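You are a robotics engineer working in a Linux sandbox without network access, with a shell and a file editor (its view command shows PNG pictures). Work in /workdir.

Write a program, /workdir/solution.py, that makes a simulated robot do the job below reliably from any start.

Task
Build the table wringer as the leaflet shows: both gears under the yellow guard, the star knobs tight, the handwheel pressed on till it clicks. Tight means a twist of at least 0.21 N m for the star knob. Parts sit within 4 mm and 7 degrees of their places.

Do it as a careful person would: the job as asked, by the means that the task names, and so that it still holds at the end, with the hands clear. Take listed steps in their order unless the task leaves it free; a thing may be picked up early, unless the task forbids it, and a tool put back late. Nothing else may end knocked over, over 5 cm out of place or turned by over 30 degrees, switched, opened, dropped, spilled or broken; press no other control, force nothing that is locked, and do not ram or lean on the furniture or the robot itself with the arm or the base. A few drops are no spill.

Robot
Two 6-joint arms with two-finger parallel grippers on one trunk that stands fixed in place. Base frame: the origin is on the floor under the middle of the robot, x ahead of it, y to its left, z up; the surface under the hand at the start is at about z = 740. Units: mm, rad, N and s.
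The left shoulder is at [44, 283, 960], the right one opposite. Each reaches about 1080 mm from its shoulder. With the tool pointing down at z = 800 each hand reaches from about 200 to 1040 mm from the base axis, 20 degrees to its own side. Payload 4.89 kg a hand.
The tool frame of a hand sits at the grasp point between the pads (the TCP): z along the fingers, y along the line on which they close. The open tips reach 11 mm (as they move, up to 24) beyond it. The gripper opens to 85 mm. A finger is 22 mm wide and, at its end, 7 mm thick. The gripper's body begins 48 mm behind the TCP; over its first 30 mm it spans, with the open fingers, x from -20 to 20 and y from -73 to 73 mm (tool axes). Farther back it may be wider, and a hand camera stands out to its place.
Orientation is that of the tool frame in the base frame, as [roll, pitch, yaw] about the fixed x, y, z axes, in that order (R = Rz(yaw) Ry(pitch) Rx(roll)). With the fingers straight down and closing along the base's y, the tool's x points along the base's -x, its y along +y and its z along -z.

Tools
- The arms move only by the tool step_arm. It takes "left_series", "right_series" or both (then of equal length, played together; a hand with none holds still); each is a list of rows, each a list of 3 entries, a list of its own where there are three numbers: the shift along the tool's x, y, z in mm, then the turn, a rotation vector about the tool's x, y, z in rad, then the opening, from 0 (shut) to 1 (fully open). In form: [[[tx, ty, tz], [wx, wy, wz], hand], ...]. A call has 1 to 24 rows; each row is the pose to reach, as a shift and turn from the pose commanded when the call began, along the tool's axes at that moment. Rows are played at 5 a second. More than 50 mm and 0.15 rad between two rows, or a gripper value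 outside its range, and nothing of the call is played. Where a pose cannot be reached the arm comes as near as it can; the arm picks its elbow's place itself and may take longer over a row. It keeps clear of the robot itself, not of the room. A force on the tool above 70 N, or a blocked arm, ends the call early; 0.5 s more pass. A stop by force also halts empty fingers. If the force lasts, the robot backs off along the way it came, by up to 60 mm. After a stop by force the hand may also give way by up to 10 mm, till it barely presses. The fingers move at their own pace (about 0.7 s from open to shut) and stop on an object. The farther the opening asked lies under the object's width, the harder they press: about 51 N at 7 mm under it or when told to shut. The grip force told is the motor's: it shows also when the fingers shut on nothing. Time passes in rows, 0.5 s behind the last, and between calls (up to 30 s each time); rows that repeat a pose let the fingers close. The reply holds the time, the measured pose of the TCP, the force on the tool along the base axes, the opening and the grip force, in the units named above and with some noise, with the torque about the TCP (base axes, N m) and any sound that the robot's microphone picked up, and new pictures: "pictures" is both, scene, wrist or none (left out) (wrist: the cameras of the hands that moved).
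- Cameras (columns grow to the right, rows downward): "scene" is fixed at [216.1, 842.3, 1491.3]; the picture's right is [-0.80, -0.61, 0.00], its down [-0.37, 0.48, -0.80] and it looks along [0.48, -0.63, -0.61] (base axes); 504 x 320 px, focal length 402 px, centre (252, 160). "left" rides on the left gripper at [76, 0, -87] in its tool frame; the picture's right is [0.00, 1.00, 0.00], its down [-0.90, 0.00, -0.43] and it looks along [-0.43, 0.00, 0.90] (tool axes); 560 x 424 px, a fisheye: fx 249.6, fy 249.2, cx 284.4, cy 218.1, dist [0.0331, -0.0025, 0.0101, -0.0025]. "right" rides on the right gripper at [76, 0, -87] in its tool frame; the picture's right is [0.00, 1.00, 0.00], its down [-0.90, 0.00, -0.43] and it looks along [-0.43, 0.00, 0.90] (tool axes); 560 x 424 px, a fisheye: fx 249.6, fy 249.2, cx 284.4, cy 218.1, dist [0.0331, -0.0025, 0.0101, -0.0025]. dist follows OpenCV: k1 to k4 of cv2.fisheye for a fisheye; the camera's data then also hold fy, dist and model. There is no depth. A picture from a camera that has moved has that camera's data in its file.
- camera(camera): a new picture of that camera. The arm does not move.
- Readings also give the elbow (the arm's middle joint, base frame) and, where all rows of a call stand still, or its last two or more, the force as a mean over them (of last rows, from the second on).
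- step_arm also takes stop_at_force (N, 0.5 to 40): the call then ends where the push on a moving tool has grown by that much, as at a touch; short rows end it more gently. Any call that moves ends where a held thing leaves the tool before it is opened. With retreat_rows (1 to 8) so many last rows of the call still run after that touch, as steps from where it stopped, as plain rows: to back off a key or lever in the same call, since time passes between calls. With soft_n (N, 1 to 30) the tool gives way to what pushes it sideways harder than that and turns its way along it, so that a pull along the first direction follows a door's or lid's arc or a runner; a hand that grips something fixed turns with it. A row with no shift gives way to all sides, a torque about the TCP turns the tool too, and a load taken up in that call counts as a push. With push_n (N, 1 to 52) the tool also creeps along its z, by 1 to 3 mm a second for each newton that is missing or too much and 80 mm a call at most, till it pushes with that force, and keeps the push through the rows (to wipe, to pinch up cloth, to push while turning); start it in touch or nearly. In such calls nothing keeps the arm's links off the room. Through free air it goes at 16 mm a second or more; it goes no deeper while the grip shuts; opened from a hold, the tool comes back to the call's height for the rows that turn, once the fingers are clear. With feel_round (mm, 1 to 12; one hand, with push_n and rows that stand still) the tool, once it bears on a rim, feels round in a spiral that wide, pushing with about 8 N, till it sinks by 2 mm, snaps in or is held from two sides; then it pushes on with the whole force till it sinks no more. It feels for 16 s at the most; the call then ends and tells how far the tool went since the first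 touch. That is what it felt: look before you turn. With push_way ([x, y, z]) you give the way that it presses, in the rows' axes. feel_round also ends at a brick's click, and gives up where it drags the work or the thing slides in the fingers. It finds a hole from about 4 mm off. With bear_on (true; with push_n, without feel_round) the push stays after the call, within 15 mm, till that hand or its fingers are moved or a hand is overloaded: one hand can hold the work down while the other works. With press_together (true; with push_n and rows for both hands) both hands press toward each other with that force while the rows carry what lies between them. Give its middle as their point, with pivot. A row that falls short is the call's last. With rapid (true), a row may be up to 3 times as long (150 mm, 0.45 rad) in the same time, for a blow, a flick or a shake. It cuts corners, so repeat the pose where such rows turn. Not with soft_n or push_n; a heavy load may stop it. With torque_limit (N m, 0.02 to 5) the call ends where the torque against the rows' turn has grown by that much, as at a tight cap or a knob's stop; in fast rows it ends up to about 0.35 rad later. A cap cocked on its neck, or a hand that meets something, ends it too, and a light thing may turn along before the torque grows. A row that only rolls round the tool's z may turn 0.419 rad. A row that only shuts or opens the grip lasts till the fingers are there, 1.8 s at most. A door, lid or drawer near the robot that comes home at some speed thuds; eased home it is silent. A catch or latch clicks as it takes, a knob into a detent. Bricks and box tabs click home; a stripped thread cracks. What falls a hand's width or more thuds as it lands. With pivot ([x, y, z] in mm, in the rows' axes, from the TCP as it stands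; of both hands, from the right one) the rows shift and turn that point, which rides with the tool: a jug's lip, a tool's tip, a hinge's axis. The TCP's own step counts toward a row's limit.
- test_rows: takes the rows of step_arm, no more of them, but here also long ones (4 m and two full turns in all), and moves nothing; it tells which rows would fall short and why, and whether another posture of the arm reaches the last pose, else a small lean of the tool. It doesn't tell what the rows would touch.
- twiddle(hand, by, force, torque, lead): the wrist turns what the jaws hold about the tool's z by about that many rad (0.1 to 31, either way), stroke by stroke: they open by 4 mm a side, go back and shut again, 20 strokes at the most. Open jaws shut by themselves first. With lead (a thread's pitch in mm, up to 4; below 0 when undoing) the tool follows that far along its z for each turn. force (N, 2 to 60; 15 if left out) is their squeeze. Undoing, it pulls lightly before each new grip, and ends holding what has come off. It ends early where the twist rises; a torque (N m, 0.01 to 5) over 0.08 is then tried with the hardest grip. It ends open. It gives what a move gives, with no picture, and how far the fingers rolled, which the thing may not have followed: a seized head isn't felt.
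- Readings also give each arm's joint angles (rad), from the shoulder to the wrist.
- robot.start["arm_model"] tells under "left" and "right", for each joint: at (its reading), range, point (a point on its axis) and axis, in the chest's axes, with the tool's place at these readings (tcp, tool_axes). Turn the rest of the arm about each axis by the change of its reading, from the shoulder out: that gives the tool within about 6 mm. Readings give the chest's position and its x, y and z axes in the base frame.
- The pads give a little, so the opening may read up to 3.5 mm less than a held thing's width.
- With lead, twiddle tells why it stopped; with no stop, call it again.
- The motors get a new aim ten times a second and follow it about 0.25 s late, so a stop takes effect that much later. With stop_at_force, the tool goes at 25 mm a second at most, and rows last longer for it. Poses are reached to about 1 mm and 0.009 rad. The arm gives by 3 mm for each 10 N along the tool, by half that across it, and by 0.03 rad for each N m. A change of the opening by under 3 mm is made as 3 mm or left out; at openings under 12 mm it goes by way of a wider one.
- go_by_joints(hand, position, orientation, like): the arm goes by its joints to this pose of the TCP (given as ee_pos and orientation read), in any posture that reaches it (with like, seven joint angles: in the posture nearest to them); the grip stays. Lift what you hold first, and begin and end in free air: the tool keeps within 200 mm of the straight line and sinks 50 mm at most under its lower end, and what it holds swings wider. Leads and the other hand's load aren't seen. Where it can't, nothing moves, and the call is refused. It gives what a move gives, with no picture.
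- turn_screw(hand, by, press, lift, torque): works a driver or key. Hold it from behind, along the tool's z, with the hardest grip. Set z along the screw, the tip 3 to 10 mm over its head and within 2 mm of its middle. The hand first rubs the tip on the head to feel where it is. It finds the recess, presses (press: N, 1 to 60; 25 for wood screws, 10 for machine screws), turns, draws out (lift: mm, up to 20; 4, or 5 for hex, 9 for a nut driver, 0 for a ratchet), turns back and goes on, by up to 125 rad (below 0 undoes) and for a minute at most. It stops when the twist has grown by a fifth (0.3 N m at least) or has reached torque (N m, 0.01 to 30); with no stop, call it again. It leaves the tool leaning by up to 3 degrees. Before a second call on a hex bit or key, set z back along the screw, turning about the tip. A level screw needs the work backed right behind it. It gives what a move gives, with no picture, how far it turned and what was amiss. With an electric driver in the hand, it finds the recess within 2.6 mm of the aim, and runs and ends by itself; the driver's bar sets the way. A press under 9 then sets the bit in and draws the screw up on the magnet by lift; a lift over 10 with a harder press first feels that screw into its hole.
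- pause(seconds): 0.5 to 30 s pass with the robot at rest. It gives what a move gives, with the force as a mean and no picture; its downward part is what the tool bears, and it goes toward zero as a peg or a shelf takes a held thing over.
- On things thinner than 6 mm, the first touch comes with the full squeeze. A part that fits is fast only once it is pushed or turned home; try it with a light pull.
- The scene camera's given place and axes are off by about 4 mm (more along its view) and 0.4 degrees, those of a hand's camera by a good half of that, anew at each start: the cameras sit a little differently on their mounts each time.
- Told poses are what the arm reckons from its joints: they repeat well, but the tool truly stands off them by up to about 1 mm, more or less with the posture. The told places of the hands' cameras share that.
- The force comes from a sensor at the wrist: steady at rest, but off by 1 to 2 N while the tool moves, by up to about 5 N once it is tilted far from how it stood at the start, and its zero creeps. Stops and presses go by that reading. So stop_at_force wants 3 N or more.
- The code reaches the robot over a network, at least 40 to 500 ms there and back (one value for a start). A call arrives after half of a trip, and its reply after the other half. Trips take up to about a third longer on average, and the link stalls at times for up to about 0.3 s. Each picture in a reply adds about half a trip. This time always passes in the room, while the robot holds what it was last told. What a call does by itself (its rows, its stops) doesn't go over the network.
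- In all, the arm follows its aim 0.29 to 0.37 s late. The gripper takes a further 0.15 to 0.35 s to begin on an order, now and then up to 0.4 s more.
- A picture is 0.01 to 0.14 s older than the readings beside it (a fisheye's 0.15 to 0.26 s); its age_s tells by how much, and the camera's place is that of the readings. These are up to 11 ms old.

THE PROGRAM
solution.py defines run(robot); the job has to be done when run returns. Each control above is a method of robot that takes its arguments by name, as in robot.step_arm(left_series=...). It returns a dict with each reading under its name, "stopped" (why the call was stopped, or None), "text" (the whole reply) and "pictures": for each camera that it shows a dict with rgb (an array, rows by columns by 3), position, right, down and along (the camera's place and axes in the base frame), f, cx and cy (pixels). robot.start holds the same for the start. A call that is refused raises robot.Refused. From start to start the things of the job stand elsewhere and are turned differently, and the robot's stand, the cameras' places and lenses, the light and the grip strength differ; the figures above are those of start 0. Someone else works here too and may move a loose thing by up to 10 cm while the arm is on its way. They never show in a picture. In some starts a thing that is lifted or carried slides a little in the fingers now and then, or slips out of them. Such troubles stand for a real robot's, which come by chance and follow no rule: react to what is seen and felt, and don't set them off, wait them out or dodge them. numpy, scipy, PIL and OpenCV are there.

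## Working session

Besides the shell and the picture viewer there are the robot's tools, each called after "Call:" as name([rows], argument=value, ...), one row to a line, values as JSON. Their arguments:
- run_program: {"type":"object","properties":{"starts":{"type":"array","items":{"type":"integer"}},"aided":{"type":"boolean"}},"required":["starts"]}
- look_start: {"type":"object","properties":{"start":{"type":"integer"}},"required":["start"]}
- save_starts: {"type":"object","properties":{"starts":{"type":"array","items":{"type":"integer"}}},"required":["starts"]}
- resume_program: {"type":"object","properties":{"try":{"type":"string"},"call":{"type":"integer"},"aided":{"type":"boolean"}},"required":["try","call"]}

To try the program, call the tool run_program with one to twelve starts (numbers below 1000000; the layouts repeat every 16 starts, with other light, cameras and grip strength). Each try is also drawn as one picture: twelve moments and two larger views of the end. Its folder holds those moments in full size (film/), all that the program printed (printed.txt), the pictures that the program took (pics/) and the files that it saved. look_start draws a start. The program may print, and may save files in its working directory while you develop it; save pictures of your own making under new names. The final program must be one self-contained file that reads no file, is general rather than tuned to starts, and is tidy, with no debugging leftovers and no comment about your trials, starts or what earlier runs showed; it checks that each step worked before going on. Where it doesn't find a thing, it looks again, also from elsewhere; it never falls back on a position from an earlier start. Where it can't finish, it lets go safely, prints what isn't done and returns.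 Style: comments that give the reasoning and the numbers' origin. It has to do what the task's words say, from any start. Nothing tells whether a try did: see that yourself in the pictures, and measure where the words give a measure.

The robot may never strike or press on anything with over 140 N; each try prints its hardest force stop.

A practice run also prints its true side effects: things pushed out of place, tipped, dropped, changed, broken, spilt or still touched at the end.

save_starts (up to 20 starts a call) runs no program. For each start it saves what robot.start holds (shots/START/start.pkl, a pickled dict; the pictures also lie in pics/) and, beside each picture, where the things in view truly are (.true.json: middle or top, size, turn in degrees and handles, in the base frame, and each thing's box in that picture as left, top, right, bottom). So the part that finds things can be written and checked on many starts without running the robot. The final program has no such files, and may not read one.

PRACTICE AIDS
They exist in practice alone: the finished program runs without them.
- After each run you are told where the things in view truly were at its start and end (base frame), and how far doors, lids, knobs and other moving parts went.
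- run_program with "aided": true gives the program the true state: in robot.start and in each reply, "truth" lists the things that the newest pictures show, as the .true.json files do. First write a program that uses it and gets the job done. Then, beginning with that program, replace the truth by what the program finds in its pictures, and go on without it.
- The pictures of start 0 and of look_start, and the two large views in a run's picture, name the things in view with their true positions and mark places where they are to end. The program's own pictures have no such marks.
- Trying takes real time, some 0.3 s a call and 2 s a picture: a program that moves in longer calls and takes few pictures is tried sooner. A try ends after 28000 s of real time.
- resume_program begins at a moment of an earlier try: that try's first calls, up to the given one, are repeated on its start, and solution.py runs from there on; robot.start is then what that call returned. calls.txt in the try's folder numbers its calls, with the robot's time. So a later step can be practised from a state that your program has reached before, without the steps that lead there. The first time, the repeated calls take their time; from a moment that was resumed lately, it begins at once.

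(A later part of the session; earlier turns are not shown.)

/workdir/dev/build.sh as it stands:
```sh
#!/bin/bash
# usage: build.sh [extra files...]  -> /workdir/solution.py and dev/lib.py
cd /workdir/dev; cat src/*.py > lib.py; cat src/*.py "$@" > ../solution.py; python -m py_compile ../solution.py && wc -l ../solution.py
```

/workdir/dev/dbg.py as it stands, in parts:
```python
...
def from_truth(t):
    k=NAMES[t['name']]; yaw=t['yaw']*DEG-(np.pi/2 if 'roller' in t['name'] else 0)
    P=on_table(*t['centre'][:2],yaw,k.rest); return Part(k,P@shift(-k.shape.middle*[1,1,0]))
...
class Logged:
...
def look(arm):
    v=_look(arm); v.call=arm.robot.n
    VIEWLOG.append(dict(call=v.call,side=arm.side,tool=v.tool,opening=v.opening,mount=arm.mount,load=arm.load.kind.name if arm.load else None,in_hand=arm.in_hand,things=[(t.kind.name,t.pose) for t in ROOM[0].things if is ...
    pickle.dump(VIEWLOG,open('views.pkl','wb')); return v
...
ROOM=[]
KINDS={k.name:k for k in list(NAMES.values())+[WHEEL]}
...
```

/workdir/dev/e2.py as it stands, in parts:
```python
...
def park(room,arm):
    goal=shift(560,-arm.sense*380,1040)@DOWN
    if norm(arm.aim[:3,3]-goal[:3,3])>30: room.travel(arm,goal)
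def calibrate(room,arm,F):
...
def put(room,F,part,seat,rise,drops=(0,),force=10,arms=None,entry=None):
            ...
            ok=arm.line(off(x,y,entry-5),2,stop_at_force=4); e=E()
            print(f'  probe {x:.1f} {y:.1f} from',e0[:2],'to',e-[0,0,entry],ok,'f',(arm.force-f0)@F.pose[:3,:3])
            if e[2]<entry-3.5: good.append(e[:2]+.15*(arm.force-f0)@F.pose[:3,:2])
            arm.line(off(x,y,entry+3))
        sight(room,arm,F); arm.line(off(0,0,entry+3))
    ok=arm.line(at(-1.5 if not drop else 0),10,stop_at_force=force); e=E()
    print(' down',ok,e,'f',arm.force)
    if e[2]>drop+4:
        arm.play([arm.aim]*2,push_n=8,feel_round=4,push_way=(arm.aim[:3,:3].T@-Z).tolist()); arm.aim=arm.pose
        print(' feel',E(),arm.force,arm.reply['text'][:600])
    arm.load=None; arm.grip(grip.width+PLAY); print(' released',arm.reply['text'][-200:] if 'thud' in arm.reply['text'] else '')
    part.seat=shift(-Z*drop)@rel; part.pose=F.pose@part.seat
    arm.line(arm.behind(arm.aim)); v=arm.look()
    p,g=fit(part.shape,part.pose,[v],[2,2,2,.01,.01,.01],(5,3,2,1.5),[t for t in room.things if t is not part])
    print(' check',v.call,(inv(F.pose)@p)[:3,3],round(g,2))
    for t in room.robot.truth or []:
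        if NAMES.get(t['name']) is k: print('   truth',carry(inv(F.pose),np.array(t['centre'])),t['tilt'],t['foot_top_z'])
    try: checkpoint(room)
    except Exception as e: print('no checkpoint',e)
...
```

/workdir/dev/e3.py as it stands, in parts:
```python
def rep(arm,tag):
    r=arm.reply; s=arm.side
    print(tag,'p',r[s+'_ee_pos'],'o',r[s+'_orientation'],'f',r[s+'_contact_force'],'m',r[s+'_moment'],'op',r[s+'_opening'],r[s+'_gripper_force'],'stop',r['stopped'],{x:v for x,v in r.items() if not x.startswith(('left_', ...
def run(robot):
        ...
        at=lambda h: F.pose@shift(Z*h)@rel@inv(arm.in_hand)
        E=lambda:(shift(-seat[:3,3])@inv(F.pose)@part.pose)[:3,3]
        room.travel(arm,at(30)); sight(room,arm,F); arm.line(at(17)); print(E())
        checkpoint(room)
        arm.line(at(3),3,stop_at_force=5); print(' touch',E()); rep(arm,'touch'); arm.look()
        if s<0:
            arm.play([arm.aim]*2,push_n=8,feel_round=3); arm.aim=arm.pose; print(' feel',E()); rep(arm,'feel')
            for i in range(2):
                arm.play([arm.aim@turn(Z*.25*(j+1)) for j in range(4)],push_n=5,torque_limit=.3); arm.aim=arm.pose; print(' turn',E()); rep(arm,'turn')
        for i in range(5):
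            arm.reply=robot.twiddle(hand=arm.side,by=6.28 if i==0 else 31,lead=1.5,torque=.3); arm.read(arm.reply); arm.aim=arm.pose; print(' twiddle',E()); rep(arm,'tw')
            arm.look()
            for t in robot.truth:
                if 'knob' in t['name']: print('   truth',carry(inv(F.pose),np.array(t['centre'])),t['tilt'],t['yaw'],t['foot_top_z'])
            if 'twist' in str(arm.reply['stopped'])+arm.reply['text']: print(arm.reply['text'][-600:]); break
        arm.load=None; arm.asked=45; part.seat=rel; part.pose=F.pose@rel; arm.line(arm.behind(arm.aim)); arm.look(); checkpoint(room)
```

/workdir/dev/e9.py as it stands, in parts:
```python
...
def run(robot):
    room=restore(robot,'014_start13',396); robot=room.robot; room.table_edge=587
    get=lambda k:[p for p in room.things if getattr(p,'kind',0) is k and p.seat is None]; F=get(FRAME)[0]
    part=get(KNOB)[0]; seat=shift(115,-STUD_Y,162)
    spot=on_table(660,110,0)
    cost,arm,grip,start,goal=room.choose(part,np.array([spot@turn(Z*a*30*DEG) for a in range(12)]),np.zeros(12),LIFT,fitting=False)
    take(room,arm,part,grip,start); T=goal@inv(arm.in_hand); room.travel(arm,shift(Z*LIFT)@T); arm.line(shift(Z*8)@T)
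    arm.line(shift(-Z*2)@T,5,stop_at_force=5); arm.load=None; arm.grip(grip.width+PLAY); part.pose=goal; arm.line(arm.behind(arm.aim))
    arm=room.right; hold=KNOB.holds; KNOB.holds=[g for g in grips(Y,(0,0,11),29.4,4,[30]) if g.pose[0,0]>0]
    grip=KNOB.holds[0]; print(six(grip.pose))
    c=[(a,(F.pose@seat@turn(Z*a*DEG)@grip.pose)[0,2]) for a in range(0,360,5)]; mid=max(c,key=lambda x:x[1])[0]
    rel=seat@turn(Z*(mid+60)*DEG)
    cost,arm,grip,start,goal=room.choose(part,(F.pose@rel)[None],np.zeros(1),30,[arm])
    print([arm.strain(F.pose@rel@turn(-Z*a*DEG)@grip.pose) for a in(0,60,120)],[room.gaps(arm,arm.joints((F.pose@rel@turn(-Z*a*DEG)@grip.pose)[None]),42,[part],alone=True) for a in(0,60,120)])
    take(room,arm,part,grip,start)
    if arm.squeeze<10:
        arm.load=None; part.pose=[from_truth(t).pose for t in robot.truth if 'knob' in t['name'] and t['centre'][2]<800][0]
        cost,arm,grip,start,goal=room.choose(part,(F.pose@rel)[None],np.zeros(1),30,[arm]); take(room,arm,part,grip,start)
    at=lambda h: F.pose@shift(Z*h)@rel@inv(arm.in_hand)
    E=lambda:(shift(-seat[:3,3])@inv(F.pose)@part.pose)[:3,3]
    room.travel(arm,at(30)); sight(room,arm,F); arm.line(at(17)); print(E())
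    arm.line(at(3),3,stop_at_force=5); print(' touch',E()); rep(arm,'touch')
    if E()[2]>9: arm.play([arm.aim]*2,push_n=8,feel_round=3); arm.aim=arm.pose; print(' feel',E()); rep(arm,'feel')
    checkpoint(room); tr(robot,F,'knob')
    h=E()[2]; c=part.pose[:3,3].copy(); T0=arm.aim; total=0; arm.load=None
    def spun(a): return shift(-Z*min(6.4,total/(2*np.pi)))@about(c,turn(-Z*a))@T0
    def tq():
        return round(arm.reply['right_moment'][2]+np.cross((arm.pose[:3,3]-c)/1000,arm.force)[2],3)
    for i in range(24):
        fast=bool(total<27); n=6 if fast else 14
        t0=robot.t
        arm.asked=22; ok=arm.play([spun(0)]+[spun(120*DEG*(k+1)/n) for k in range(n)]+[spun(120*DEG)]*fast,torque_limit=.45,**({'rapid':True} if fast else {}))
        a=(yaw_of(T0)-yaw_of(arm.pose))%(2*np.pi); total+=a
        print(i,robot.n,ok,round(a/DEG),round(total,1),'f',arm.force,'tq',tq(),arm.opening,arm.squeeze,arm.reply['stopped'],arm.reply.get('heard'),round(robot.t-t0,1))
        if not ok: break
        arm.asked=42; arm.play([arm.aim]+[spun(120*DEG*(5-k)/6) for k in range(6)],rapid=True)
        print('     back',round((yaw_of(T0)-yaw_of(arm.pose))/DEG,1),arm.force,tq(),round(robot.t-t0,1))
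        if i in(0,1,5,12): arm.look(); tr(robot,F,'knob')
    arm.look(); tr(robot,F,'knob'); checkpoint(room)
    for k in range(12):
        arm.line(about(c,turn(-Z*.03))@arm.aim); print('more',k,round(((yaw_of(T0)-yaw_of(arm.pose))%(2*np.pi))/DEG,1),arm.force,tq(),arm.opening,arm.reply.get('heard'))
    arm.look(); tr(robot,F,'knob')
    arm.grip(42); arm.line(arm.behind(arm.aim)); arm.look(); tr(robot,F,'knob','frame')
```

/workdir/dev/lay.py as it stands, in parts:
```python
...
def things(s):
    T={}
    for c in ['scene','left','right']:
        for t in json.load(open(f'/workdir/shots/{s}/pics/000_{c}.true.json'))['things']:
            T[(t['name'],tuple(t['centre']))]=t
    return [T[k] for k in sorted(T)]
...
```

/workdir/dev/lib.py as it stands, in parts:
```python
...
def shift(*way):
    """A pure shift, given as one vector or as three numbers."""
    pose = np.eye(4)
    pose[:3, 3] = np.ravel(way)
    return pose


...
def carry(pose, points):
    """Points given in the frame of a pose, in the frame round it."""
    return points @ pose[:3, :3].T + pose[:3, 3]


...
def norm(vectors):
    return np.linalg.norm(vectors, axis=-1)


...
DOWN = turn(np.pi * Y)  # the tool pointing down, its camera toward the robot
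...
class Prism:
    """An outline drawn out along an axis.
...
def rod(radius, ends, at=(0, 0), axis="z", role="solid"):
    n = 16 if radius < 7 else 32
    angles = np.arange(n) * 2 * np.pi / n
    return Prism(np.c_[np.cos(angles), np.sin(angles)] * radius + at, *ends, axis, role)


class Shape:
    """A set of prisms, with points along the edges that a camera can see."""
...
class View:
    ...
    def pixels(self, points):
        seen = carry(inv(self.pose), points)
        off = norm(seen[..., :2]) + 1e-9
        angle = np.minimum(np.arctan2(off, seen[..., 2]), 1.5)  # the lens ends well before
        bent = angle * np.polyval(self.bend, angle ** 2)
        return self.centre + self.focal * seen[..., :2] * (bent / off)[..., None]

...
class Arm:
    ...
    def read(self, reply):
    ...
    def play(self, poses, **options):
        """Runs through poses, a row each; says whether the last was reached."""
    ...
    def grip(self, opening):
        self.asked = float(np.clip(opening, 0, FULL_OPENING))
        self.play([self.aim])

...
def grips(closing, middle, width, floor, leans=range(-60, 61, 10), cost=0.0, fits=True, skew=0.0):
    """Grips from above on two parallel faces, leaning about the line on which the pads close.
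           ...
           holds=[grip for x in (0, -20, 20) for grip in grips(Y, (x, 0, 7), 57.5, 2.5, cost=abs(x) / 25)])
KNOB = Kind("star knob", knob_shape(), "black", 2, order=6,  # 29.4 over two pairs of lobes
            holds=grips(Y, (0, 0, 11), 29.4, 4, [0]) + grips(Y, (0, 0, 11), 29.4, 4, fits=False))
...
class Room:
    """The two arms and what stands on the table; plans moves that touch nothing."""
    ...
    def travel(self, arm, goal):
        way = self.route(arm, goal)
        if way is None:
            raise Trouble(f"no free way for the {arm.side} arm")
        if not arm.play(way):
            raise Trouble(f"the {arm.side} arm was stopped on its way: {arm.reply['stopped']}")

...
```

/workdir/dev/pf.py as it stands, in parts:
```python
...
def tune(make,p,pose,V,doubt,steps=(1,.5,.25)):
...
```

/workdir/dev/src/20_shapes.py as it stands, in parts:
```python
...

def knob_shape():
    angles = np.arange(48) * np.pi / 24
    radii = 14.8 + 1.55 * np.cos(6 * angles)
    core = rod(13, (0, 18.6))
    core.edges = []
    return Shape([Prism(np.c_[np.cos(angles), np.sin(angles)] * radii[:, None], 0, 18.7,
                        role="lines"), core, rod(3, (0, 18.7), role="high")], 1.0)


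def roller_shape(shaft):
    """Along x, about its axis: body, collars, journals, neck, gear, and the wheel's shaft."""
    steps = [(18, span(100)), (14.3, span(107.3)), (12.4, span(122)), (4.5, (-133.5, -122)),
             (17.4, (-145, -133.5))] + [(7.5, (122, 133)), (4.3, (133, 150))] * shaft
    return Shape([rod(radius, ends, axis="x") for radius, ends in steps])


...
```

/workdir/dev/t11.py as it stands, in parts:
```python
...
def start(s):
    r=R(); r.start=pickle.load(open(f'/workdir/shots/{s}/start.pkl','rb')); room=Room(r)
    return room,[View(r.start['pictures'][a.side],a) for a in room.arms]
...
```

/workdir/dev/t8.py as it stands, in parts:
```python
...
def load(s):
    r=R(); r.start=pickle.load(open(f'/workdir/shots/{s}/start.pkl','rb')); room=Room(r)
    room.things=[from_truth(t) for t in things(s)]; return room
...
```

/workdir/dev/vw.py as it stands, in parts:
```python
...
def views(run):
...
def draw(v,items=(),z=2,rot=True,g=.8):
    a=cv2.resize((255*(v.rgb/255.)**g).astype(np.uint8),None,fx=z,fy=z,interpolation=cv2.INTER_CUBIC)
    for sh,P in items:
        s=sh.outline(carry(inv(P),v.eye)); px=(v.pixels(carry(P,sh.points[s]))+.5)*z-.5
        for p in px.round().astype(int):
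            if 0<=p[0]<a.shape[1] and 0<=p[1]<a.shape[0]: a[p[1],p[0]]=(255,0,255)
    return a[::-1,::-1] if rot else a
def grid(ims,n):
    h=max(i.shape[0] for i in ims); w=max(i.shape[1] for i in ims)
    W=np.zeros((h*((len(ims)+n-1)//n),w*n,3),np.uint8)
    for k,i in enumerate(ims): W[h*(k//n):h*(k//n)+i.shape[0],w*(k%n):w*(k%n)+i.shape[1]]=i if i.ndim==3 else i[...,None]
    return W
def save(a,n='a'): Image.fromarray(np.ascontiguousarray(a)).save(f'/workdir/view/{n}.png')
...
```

```bash
cd /workdir; sed -n 1,16p runs/021_start13/printed.txt | cut -c1-330; cd dev; python - <<'E'
from vw import *
ims=[]
for run in('021_start13','014_start13'):
  V=views(run)
  for v in V:
    if v.log['load']=='star knob' or (run[:3]=='021' and v.call>410):
        a=draw(v,[(KINDS[n].shape,P) for n,P in v.log['things'] if n in('star knob','frame','top bar')],3,False); c=(v.pixels(carry(v.tool,Z*15))*3).astype(int)
        a=a[max(0,c[1]-260):c[1]+200,max(0,c[0]-230):c[0]+230][::-1,::-1].copy(); cv2.putText(a,run[:3]+':'+str(v.call),(5,20),0,.7,(255,255,0),2); ims.append(a)
save(grid(ims,4))
E
```

```text
 look 398 star knob moved [-0.5, 0.2, 0.1, -0.0, -0.0, 0.3] 0.84
 grip True off [ 0.38 -0.04 -0.28] [-1.33 -0.06  4.76] open 31.6 41.4 f [ 0.3 -0.7  1.7]
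 lifted f [ 0.2 -0.4  0.3] 31.6 [0.02, -0.02, -0.03]
[11.1, 0.0, 30.2, 173.9, 0.0, -46.6]
[array(0.01), array(0.), array(0.04)] [array([14.52]), array([10.56]), array([10.56])]
 look 410 star knob moved [0.1, 0.0, -0.0, 0.0, 0.0, -0.0] 0.0
 grip True off [ 0.59  0.18 -0.65] [ 1.09 -3.41 -4.32] open 21.6 0.1 f [-1.3  0.3  1.2]
 lifted f [-0.2 -0.1  0. ] 21.6 [-0.03, -0.05, 0.01]
 look 416 star knob moved [-2.5, 0.1, -0.0, -0.0, -0.0, -0.5] 0.61
 grip True off [0.23 0.06 0.2 ] [ 2.99 -1.39  2.41] open 31.6 41.9 f [-0.3 -0.4  1.1]
 lifted f [-0.2  0.1  0.2] 31.6 [-0.06, -0.02, 0.0]
 sight 422 frame [0.2, 0.5, -0.4, -0.0, -0.0, 0.0] 0.6 hand [0.2, -0.0, -0.2, -0.0, -0.8, 0.0] 0.35
[-0.04  0.59 16.92]
 touch [ 0.28 -0.05 12.9 ]
touch p [830.5, -164.8, 945.0] o [3.142, 0.541, -2.129] f [-0.5, -0.3, 1.1] m [-0.05, -0.04, -0.04] op 31.6 41.5 stop stopped in row 4 (right hand): the force on the tool changed by as much as was asked; the commanded pose now lies on the row's line, as far along as the tool got {'t': 865.2}
 feel [-8.01 10.4   7.17]
```

View /workdir/view/a.png

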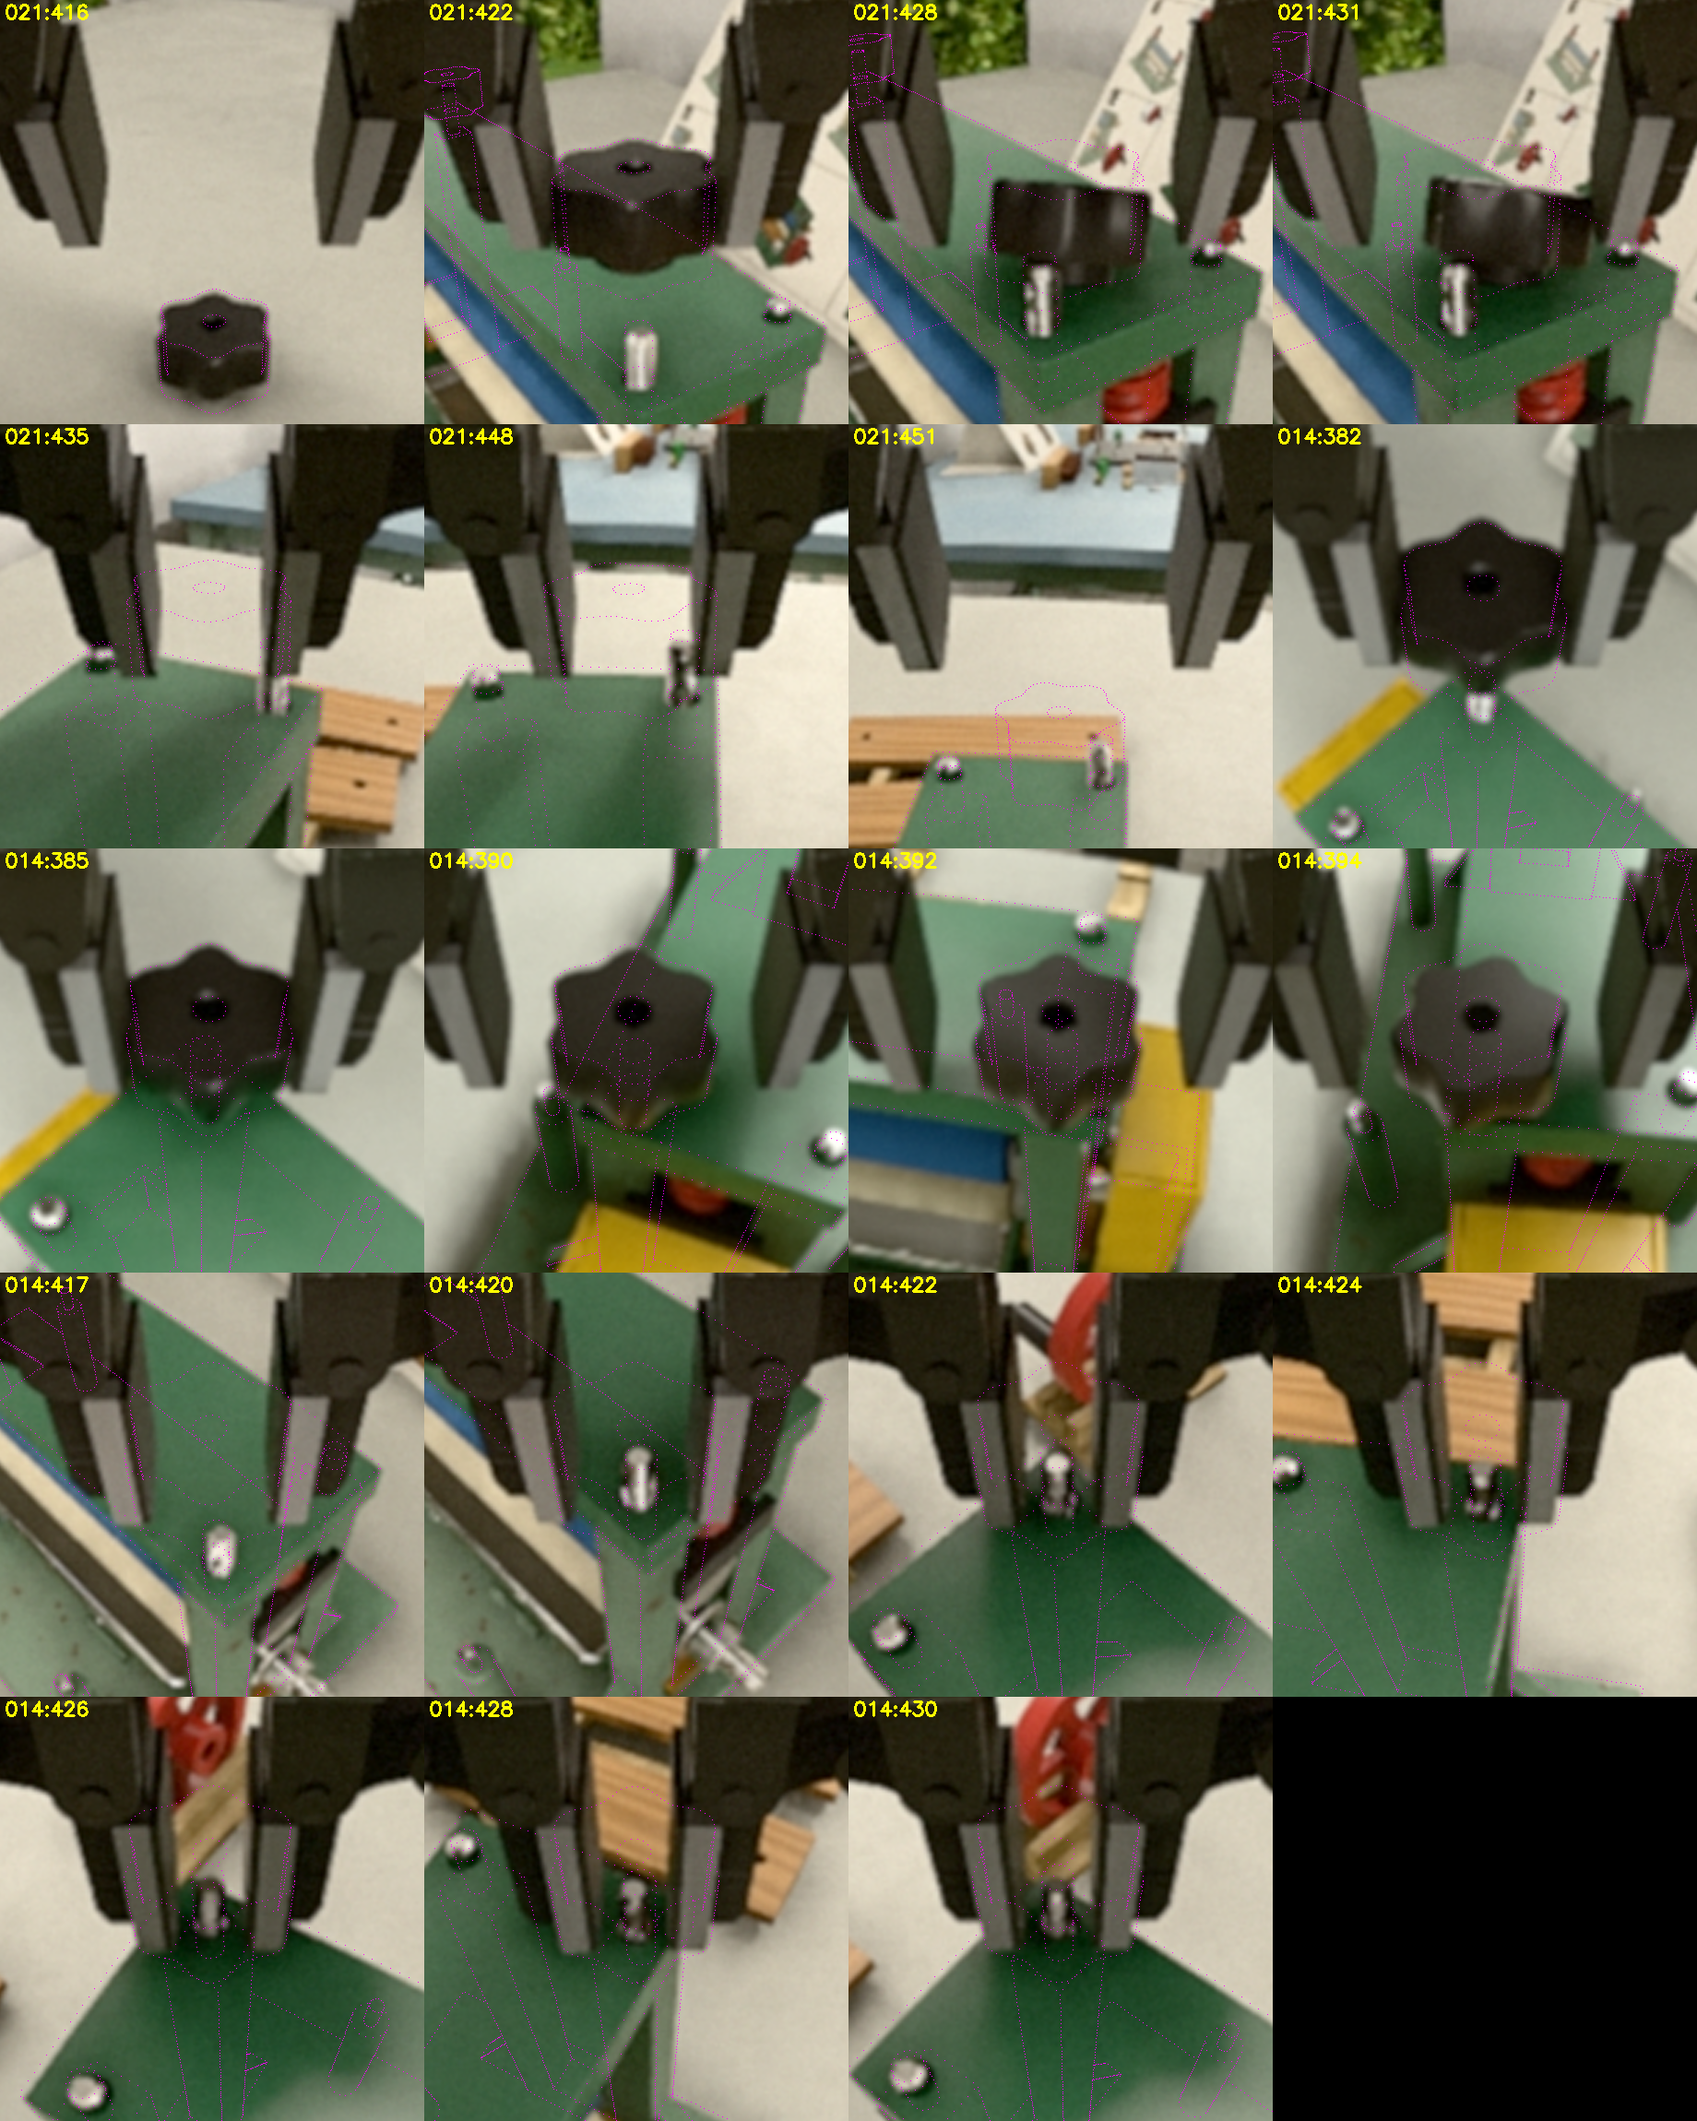

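```bash
cd /workdir/dev; python - <<'E'
from pf import *
def make(p):
    r,a,h0,h1,rb,rh=p
    angles=np.arange(48)*np.pi/24; radii=r+a*np.cos(6*angles); core=rod(r-a-.2,(h0,h1-.1)); core.edges=[]
    return Shape([Prism(np.c_[np.cos(angles),np.sin(angles)]*radii[:,None],h0,h1,role="lines"),core,rod(rb,(0,h0)),rod(rh,(0,h1),role="high")],1.0)
V=[v for v in views('021_start13') if v.call in(398,416,422)]
ims=[]
for v in V:
    P=min([P for n,P in v.log['things'] if n=='star knob'],key=lambda P:norm(P[:3,3]-v.tool[:3,3]))
    p,P=tune(make,[14.8,1.55,6,18.7,7.5,3],P,[v],[3,3,.3,.001,.001,.05],steps=(1,.5,.25))
    a=draw(v,[(make(p),P)],6,False); c=(v.pixels(carry(P,Z*10))*6).astype(int); ims.append(a[c[1]-220:c[1]+220,c[0]-260:c[0]+260][::-1,::-1])
    a=draw(v,[],6,False,.5); ims.append(a[c[1]-220:c[1]+220,c[0]-260:c[0]+260][::-1,::-1])
save(grid(ims[::2]+ims[1::2],3))
E
```

```text
1 [14.8   1.55  8.   20.7   7.5   3.  ] [640.6, 530.7, 740.1, -0.0, -0.0, 71.3] 0.89
0.5 [14.8   1.55  8.5  21.7   7.5   3.  ] [640.5, 530.8, 740.2, -0.0, 0.0, 71.2] 0.91
0.25 [14.8   1.55  8.75 22.2   7.5   3.25] [640.5, 530.8, 740.2, 0.0, 0.0, 71.1] 0.91
1 [14.8   0.55  6.   18.7   7.5   3.  ] [701.1, 197.8, 739.9, -0.0, 0.0, 33.7] 0.73
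0.5 [14.8   0.55  6.   18.7   7.5   3.  ] [701.0, 197.8, 740.0, -0.0, 0.0, 34.0] 0.74
0.25 [15.05  0.8   6.5  18.45  7.5   2.75] [701.0, 197.8, 740.1, -0.0, 0.0, 33.7] 0.74
1 [14.8   0.55  6.   18.7   6.5   3.  ] [834.6, -155.1, 932.6, 0.1, 0.0, -121.4] 0.59
0.5 [14.3   0.55  5.5  19.2   6.5   3.  ] [834.9, -155.3, 932.5, 0.1, 0.0, -121.3] 0.66
0.25 [14.3   0.8   5.25 19.2   6.5   3.25] [835.0, -155.3, 932.4, 0.1, 0.0, -121.2] 0.76
```

View /workdir/view/a.png

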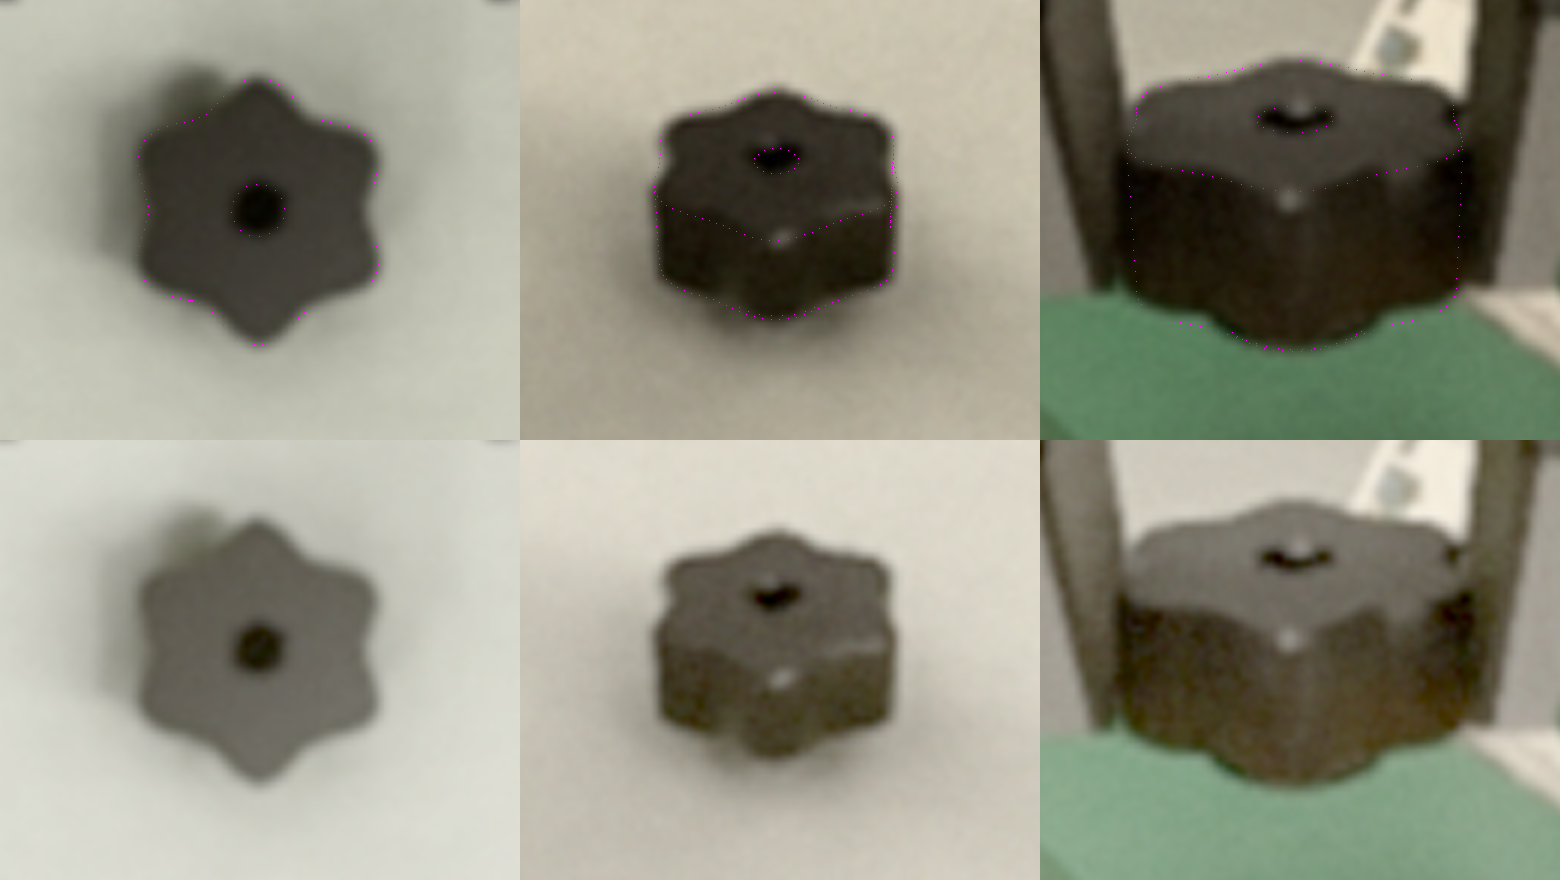

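```bash
cd /workdir/dev; python - <<'E'
s=open('src/20_shapes.py').read()
a=s.index('def knob_shape'); b=s.index('def roller_shape')
s=s[:a]+'''def knob_shape():
    """Six lobes over a boss."""
    angles = np.arange(48) * np.pi / 24
    radii = 15.3 + 1.6 * np.cos(6 * angles)
    core = rod(13.5, (6.5, 18.6))
    core.edges = []
    return Shape([Prism(np.c_[np.cos(angles), np.sin(angles)] * radii[:, None], 6.5, 18.7, role="lines"),
                  core, rod(7.5, (0, 6.5)), rod(3.2, (0, 18.7), role="high")], 1.0)


'''+s[b:]
open('src/20_shapes.py','w').write(s)
s=open('e9.py').read()
s=s.replace("grips(Y,(0,0,11),29.4,4,[30])","grips(Y,(0,0,12.5),31.5,4,[15])")
s=s.replace("""    if E()[2]>9: arm.play([arm.aim]*2,push_n=8,feel_round=3); arm.aim=arm.pose; print(' feel',E()); rep(arm,'feel')
""","""    way=(arm.aim[:3,:3].T@-Z).tolist()
    arm.play([arm.aim]*6,push_n=6,push_way=way); arm.aim=arm.pose; print(' push',E()); rep(arm,'push')
    if E()[2]>9: arm.play([arm.aim]*2,push_n=8,feel_round=3,push_way=way); arm.aim=arm.pose; print(' feel',E()); rep(arm,'feel')
""")
s=s.replace("arm.asked=22; ok","arm.asked=29.5; ok").replace("torque_limit=.45","torque_limit=.3").replace("arm.asked=42;","arm.asked=41;")
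s=s.replace("    for k in range(12):","    for k in range(14):\n        if k==7: arm.grip(0)")
open('e9.py','w').write(s)
E
./build.sh dbg.py e2.py e3.py e4.py e5.py e9.py
```

```text
1176 ../solution.py
```

Call:
resume_program(try="014_start13", call=396, aided=true)

```text
start 13: the program ran to its end; ended at 1023 s after 96 calls; force stops 0; side effects: none; picture: runs/022_start13/film.png
truly, at the start (base frame, mm): wringer frame middle [851.0, -24.0, 827.0], turned -87.0 degrees; drip pan middle [938.0, 333.0, 748.0], turned -14.0 degrees; bronze bearing block middle [829.0, 245.0, 750.0], turned 141.0 degrees; black pressure block middle [784.0, -543.0, 754.0], turned -157.0 degrees; red spring middle [687.0, 231.0, 750.0], turned -79.0 degrees; bronze bearing block middle [1015.0, -16.0, 750.0], turned -122.0 degrees; black pressure block middle [723.0, -444.0, 754.0], turned 1.0 degrees; red spring middle [619.0, 224.0, 750.0], turned -4.0 degrees; cream roller middle [695.0, -7.0, 766.0], turned -1.0 degrees; blue roller middle [632.0, 7.0, 766.0], turned -1.0 degrees; feed board middle [937.0, -295.0, 756.0], turned 3.0 degrees; feed board middle [941.0, -385.0, 756.0], turned 3.0 degrees; yellow gear guard middle [972.0, 160.0, 784.0], turned -6.0 degrees; top bar middle [828.0, 489.0, 746.0], turned -161.0 degrees; star knob middle [769.0, 209.0, 749.0], turned 135.0 degrees; star knob middle [641.0, 531.0, 749.0], turned 71.0 degrees
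truly, at the end (base frame, mm): wringer frame middle [851.0, -24.0, 827.0], turned -87.0 degrees; drip pan middle [851.0, -39.0, 762.0], turned -87.0 degrees; bronze bearing block middle [846.0, 75.0, 786.0], turned 93.0 degrees; black pressure block middle [845.0, 76.0, 863.0], turned -87.0 degrees; bronze bearing block middle [858.0, -154.0, 786.0], turned -87.0 degrees; black pressure block middle [859.0, -153.0, 865.0], turned 93.0 degrees; cream roller middle [852.0, -42.0, 805.0], turned 1.0 degrees; blue roller middle [851.0, -27.0, 841.0], turned 0.0 degrees; feed board middle [937.0, -295.0, 756.0], turned 3.0 degrees; feed board middle [941.0, -385.0, 756.0], turned 3.0 degrees; yellow gear guard middle [844.0, 102.0, 822.0], turned -87.0 degrees; top bar middle [852.0, -39.0, 896.0], turned 93.0 degrees; star knob middle [867.0, 77.0, 911.0], turned 142.0 degrees; star knob middle [837.0, -155.0, 911.0], turned 30.0 degrees; red handwheel middle [699.0, -280.0, 793.0], turned 179.0 degrees; wheel stand middle [697.0, -267.0, 752.0], turned -91.0 degrees
21.64  171.1 ] 0 142.0 [902.0, 921.0]
   truth star knob [837.0, -155.0, 913.0] [114.36 -20.7  172.95] 0 -41.0 [904.0, 923.0]
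13 456 True 120 29.4 f [-1.9  2.8 -0.1] tq 0.122 31.3 16.4 None None 4.5
     back 0.0 [-0.6  0.5  0.7] -0.053 7.4
14 458 True 120 31.5 f [0.  1.2 0.2] tq 0.098 31.3 17.4 None None 3.8
     back -0.3 [-0.7  0.3  0.2] -0.033 6.5
15 460 True 120 33.5 f [-0.9  2.3  0.3] tq 0.129 31.3 17.0 None None 3.8
     back 0.1 [-0.8  0.4 -0.4] -0.034 6.5
16 462 True 120 35.6 f [-1.2  1.3  1.3] tq 0.102 30.8 16.8 None None 3.9
     back -0.4 [-0.7  0.   0.7] -0.032 6.5
17 464 True 120 37.7 f [ 0.   0.5 -0.4] tq 0.129 30.8 16.3 None None 3.9
     back -0.1 [-0.4  0.6  0.3] -0.034 6.5
18 466 True 119 39.8 f [-1.6  0.4  0.7] tq 0.356 30.8 16.5 None None 4.7
     back 0.3 [-0.1  0.2  0.5] -0.011 7.4
19 468 True 120 41.9 f [ 0.1 -1.   0. ] tq 0.272 30.8 17.2 None None 4.6
     back 0.2 [-0.5 -0.3  0.4] -0.021 7.2
20 470 True 120 44.0 f [-2.6 -1.6  1.1] tq 0.113 30.8 17.2 None None 4.7
     back 0.1 [-0.4  0.   0.2] -0.022 7.7
21 472 False 31 44.6 f [-0.6  0.1  0.1] tq -0.082 30.8 15.8 stopped in row 6 (right hand): the torque grew by the amount asked; the commanded pose is now the measured one None 3.1
   truth star knob [867.0, 77.0, 911.0] [-115.71   21.64  171.1 ] 0 142.0 [902.0, 921.0]
   truth star knob [837.0, -155.0, 911.0] [114.36 -20.7  170.95] 0 43.0 [902.0, 921.0]
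[checkpoint 473 t 1000.9 ]
more 0 31.8 [-0.5 -0.3  0. ] 0.42 30.8 None
more 1 33.6 [-0.4 -0.4 -0.1] 0.441 30.8 None
more 2 35.3 [-0.7 -0.3  0.6] 0.48 30.8 None
more 3 37.0 [0.4 0.7 1. ] 0.337 31.3 None
more 4 39.1 [-0.2 -0.4  0.7] 0.381 31.3 None
more 5 40.8 [-0.4  0.5  0.9] 0.308 31.3 None
more 6 42.5 [ 0.  -0.5  0.6] 0.272 31.6 None
more 7 44.0 [-2.2 -1.5  0.1] 0.405 31.6 None
more 8 45.5 [-1.2  0.2  0.7] 0.418 31.6 None
more 9 47.2 [-0.9 -2.2  0.7] 0.57 31.6 None
more 10 48.8 [-0.3  0.7  0.5] 0.587 31.6 None
more 11 50.8 [-0.1  0.3  0.7] 0.629 31.6 None
more 12 52.2 [-0.6 -0.5  0.2] 0.522 31.6 None
more 13 54.6 [-0.3  3.3  0.5] 0.414 31.6 None
   truth star knob [867.0, 77.0, 911.0] [-115.71   21.64  171.1 ] 0 142.0 [902.0, 921.0]
   truth star knob [837.0, -155.0, 911.0] [114.36 -20.7  170.95] 0 30.0 [902.0, 921.0]
   truth wringer frame [851.0, -24.0, 827.0] [-15.75   0.35  87.03] 0 -87.0 [740.0, 915.0]
   truth star knob [867.0, 77.0, 911.0] [-115.71   21.64  171.1 ] 0 142.0 [902.0, 921.0]
   truth star knob [837.0, -155.0, 911.0] [114.36 -20.7  170.95] 0 30.0 [902.0, 921.0]
```

```bash
cd /workdir; sed -n '6,$p' runs/022_start13/printed.txt | grep -v "867.0, 77.0" | cut -c1-250 | head -75
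```

```text
 look 410 star knob moved [-0.6, -0.0, 0.0, 0.0, 0.0, 0.0] 0.12
 grip True off [-0.06 -0.02  0.83] [-5.09  5.78  5.7 ] open 23.5 0.1 f [-1.6  0.4  0.9]
 lifted f [-1.1  0.1  0.4] 23.5 [-0.04, -0.14, -0.03]
 look 416 star knob moved [-0.3, -0.7, -0.1, -0.0, 0.0, 0.4] 0.67
 grip True off [-0.23 -0.73 -0.37] [ 1.68 -0.21  0.33] open 31.6 46.2 f [-0.9  0.   1.1]
 lifted f [-0.5  0.4 -0.3] 31.6 [-0.08, -0.08, -0.02]
 sight 422 frame [0.9, 0.4, -0.3, -0.0, 0.0, -0.0] 0.56 hand [0.3, -0.1, -0.8, -0.0, -0.3, -0.0] 0.59
[-0.9  -0.12 17.27]
 touch [-0.16  0.35  5.36]
touch p [834.4, -159.3, 938.6] o [-3.14, 0.269, -2.124] f [-0.1, 0.5, 0.8] m [-0.06, -0.06, 0.0] op 31.6 45.8 stop stopped in row 5 (right hand): the force on the tool changed by as much as was asked; the commanded pose now lies on the row's line, as
 push [-0.18  0.44  5.37]
push p [834.4, -159.3, 938.6] o [-3.138, 0.271, -2.124] f [-1.0, 0.3, 6.2] m [-0.07, 0.01, 0.0] op 31.6 46.1 stop None {'t': 868.6}
[checkpoint 425 t 868.6 ]
   truth star knob [837.0, -155.0, 917.0] [114.36 -20.7  176.95] 0 58.0 [908.0, 927.0]
0 426 True 120 2.1 f [-2.5  1.   4. ] tq 0.138 31.6 18.0 None None 2.9
     back 0.3 [-0.3 -0.2  0.1] -0.011 6.1
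   truth star knob [837.0, -155.0, 917.0] [114.36 -20.7  176.95] 0 -62.0 [908.0, 927.0]
1 429 True 120 4.2 f [-1.5  3.   0.3] tq 0.11 31.6 16.2 None None 2.9
     back -0.1 [-0.3  0.4  0.4] -0.022 5.7
   truth star knob [837.0, -155.0, 917.0] [114.36 -20.7  176.95] 0 178.0 [907.0, 926.0]
2 432 True 120 6.3 f [-0.7  1.6  0.1] tq 0.02 31.6 16.1 None None 3.7
     back -0.1 [0.  0.  0.9] -0.02 7.2
3 434 True 120 8.4 f [-0.3 -0.8  0.3] tq 0.113 30.8 17.9 None None 2.4
     back -0.1 [-0.9  0.1  0.5] -0.043 5.1
4 436 True 120 10.5 f [0.1 1.2 0.2] tq 0.077 30.8 6.4 None None 2.4
     back -0.3 [ 0.2 -0.1  0.7] 0.001 5.1
5 438 True 120 12.6 f [0.  1.3 0.7] tq 0.067 30.8 16.5 None None 3.1
     back 0.0 [-1.   0.1 -0.3] -0.044 5.7
   truth star knob [837.0, -155.0, 916.0] [114.36 -20.7  175.95] 0 75.0 [906.0, 925.0]
6 441 True 120 14.7 f [ 0.1  1.9 -0.1] tq 0.036 30.8 6.0 None None 3.3
     back 0.0 [-0.8  0.7  0.5] -0.045 5.9
7 443 True 120 16.8 f [-0.4  1.1  0.3] tq 0.099 30.8 4.6 None None 2.9
     back -0.1 [-0.5  0.4  0.7] -0.043 5.5
8 445 True 120 18.9 f [-1.3 -0.6 -0.2] tq 0.077 30.8 16.6 None None 3.1
     back -0.2 [-0.4  0.2  0.8] -0.032 5.9
9 447 True 120 21.0 f [-1.5 -1.  -2. ] tq 0.097 30.8 6.4 None None 2.7
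     back -0.1 [ 0.2 -0.1  0.4] 0.011 5.4
10 449 True 120 23.1 f [-0.6 -0.5  0.3] tq 0.113 31.3 16.5 None None 2.4
     back -0.3 [-0.2  0.5  0.7] -0.022 5.1
11 451 True 120 25.2 f [-0.2  1.6  0.2] tq 0.068 31.3 16.7 None None 2.6
     back -0.4 [-0.4  0.1  0. ] -0.022 5.2
12 453 True 120 27.3 f [-1.1  3.9  0.1] tq 0.137 31.3 16.2 None None 2.5
     back 0.1 [-0.7  1.1  0.5] -0.056 5.6
   truth star knob [837.0, -155.0, 913.0] [114.36 -20.7  172.95] 0 -41.0 [904.0, 923.0]
13 456 True 120 29.4 f [-1.9  2.8 -0.1] tq 0.122 31.3 16.4 None None 4.5
     back 0.0 [-0.6  0.5  0.7] -0.053 7.4
14 458 True 120 31.5 f [0.  1.2 0.2] tq 0.098 31.3 17.4 None None 3.8
     back -0.3 [-0.7  0.3  0.2] -0.033 6.5
15 460 True 120 33.5 f [-0.9  2.3  0.3] tq 0.129 31.3 17.0 None None 3.8
     back 0.1 [-0.8  0.4 -0.4] -0.034 6.5
16 462 True 120 35.6 f [-1.2  1.3  1.3] tq 0.102 30.8 16.8 None None 3.9
     back -0.4 [-0.7  0.   0.7] -0.032 6.5
17 464 True 120 37.7 f [ 0.   0.5 -0.4] tq 0.129 30.8 16.3 None None 3.9
     back -0.1 [-0.4  0.6  0.3] -0.034 6.5
18 466 True 119 39.8 f [-1.6  0.4  0.7] tq 0.356 30.8 16.5 None None 4.7
     back 0.3 [-0.1  0.2  0.5] -0.011 7.4
19 468 True 120 41.9 f [ 0.1 -1.   0. ] tq 0.272 30.8 17.2 None None 4.6
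     back 0.2 [-0.5 -0.3  0.4] -0.021 7.2
20 470 True 120 44.0 f [-2.6 -1.6  1.1] tq 0.113 30.8 17.2 None None 4.7
     back 0.1 [-0.4  0.   0.2] -0.022 7.7
21 472 False 31 44.6 f [-0.6  0.1  0.1] tq -0.082 30.8 15.8 stopped in row 6 (right hand): the torque grew by the amount asked; the commanded pose is now the measured one None 3.1
   truth star knob [837.0, -155.0, 911.0] [114.36 -20.7  170.95] 0 43.0 [902.0, 921.0]
[checkpoint 473 t 1000.9 ]
more 0 31.8 [-0.5 -0.3  0. ] 0.42 30.8 None
more 1 33.6 [-0.4 -0.4 -0.1] 0.441 30.8 None
more 2 35.3 [-0.7 -0.3  0.6] 0.48 30.8 None
more 3 37.0 [0.4 0.7 1. ] 0.337 31.3 None
more 4 39.1 [-0.2 -0.4  0.7] 0.381 31.3 None
more 5 40.8 [-0.4  0.5  0.9] 0.308 31.3 None
more 6 42.5 [ 0.  -0.5  0.6] 0.272 31.6 None
more 7 44.0 [-2.2 -1.5  0.1] 0.405 31.6 None
more 8 45.5 [-1.2  0.2  0.7] 0.418 31.6 None
more 9 47.2 [-0.9 -2.2  0.7] 0.57 31.6 None
more 10 48.8 [-0.3  0.7  0.5] 0.587 31.6 None
more 11 50.8 [-0.1  0.3  0.7] 0.629 31.6 None
```

```bash
cd /workdir/dev; python - <<'E'
from lay import *
import pickle
for s in range(16):
    T=things(s); st=pickle.load(open(f'/workdir/shots/{s}/start.pkl','rb'))
    print(s,sorted({t['foot_top_z'][0] for t in T}),st['left_ee_pos'],st['right_ee_pos'],st['chest position'],st['left_orientation'])
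print(st.keys())
E
cat > e10.py <<'E'
def run(robot):
    robot=Logged(robot); room=Room(robot); ROOM.append(room); T={}
    def note():
        for t in robot.truth: T[(t['name'],tuple(t['centre']))]=t
    note()
    for arm in room.arms:
        for x,y in((830,480),(790,170)):
            room.travel(arm,shift(x,-arm.sense*y,1030)@DOWN); arm.look(); note()
        park(room,arm)
    F=[from_truth(t) for t in T.values() if 'frame' in t['name']][0]; room.things=[F]
    for arm in room.arms: calibrate(room,arm,F); note(); park(room,arm)
    pickle.dump(list(T.values()),open('truth.pkl','wb'))
E
./build.sh dbg.py e2.py e10.py
```

```text
0 [740.0, 747.0, 752.0] [554.9, 227.6, 1040.7] [641.7, -262.9, 997.3] [-0.0, 0.1, 959.7] [-3.141, 0.0, -3.142]
1 [740.0, 747.0, 752.0] [515.3, 220.0, 1087.0] [694.2, -251.7, 1033.6] [0.2, 0.1, 959.9] [3.141, 0.0, -3.142]
2 [740.0, 747.0, 752.0] [539.1, 153.9, 1073.8] [587.6, -272.9, 1025.1] [-0.1, -0.1, 960.2] [3.142, 0.0, 3.142]
3 [740.0, 747.0, 752.0] [619.2, 228.9, 1000.9] [510.9, -231.2, 1028.4] [0.1, -0.1, 959.9] [-3.14, 0.0, 3.14]
4 [740.0, 747.0, 752.0] [677.9, 348.5, 1029.1] [555.2, -235.2, 1044.8] [0.0, 0.0, 960.0] [-3.141, 0.002, -3.14]
5 [740.0, 747.0, 752.0] [544.5, 247.6, 1077.6] [521.0, -206.4, 1073.4] [0.1, -0.0, 960.0] [3.141, 0.0, -3.141]
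6 [740.0, 747.0, 752.0] [524.7, 197.4, 1052.9] [522.4, -203.6, 998.1] [0.1, -0.1, 960.0] [3.141, 0.0, 3.141]
7 [740.0, 747.0, 752.0] [558.2, 220.7, 1065.4] [614.8, -319.9, 1043.7] [-0.0, -0.0, 959.8] [-3.141, 0.002, -3.141]
8 [740.0, 747.0, 752.0] [675.5, 262.9, 1008.0] [568.8, -282.7, 1102.6] [0.1, 0.3, 959.9] [3.142, 0.0, 3.14]
9 [740.0, 747.0, 752.0] [549.7, 108.6, 1045.1] [491.0, -271.0, 1071.8] [-0.1, 0.1, 960.1] [3.142, 0.0, -3.142]
10 [740.0, 747.0, 752.0] [687.4, 218.5, 1001.7] [633.0, -324.1, 1010.2] [-0.1, -0.1, 960.1] [-3.14, 0.0, 3.14]
11 [740.0, 747.0, 752.0] [606.4, 230.0, 1073.9] [543.2, -136.5, 1077.7] [-0.1, -0.0, 960.0] [3.142, -0.002, 3.14]
12 [740.0, 747.0, 752.0] [535.3, 166.2, 1095.4] [663.3, -308.0, 996.0] [-0.1, 0.0, 959.9] [-3.141, 0.0, 3.141]
13 [740.0, 747.0, 752.0] [516.5, 217.3, 1036.5] [610.9, -318.7, 1087.2] [0.1, -0.0, 960.0] [3.142, 0.0, 3.14]
14 [740.0, 747.0, 752.0] [578.4, 147.4, 1070.8] [501.5, -250.2, 1095.4] [0.1, 0.2, 960.0] [-3.14, 0.0, 3.141]
15 [740.0, 747.0, 752.0] [617.2, 321.3, 1030.5] [623.9, -296.4, 1071.0] [-0.1, -0.1, 960.0] [3.142, 0.0, 3.142]
dict_keys(['stopped', 'text', 't', 'left_ee_pos', 'left_orientation', 'left_contact_force', 'left_moment', 'left_opening', 'left_gripper_force', 'left_joint angles', 'left_elbow', 'right_ee_pos', 'right_orientation', 'right_contact_force', 'right_moment', 'right_opening', 'right_gripper_force', 'right_joint angles', 'right_elbow', 'chest position', 'chest axes', 'pictures', 'arm_model'])
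1039 ../solution.py
```

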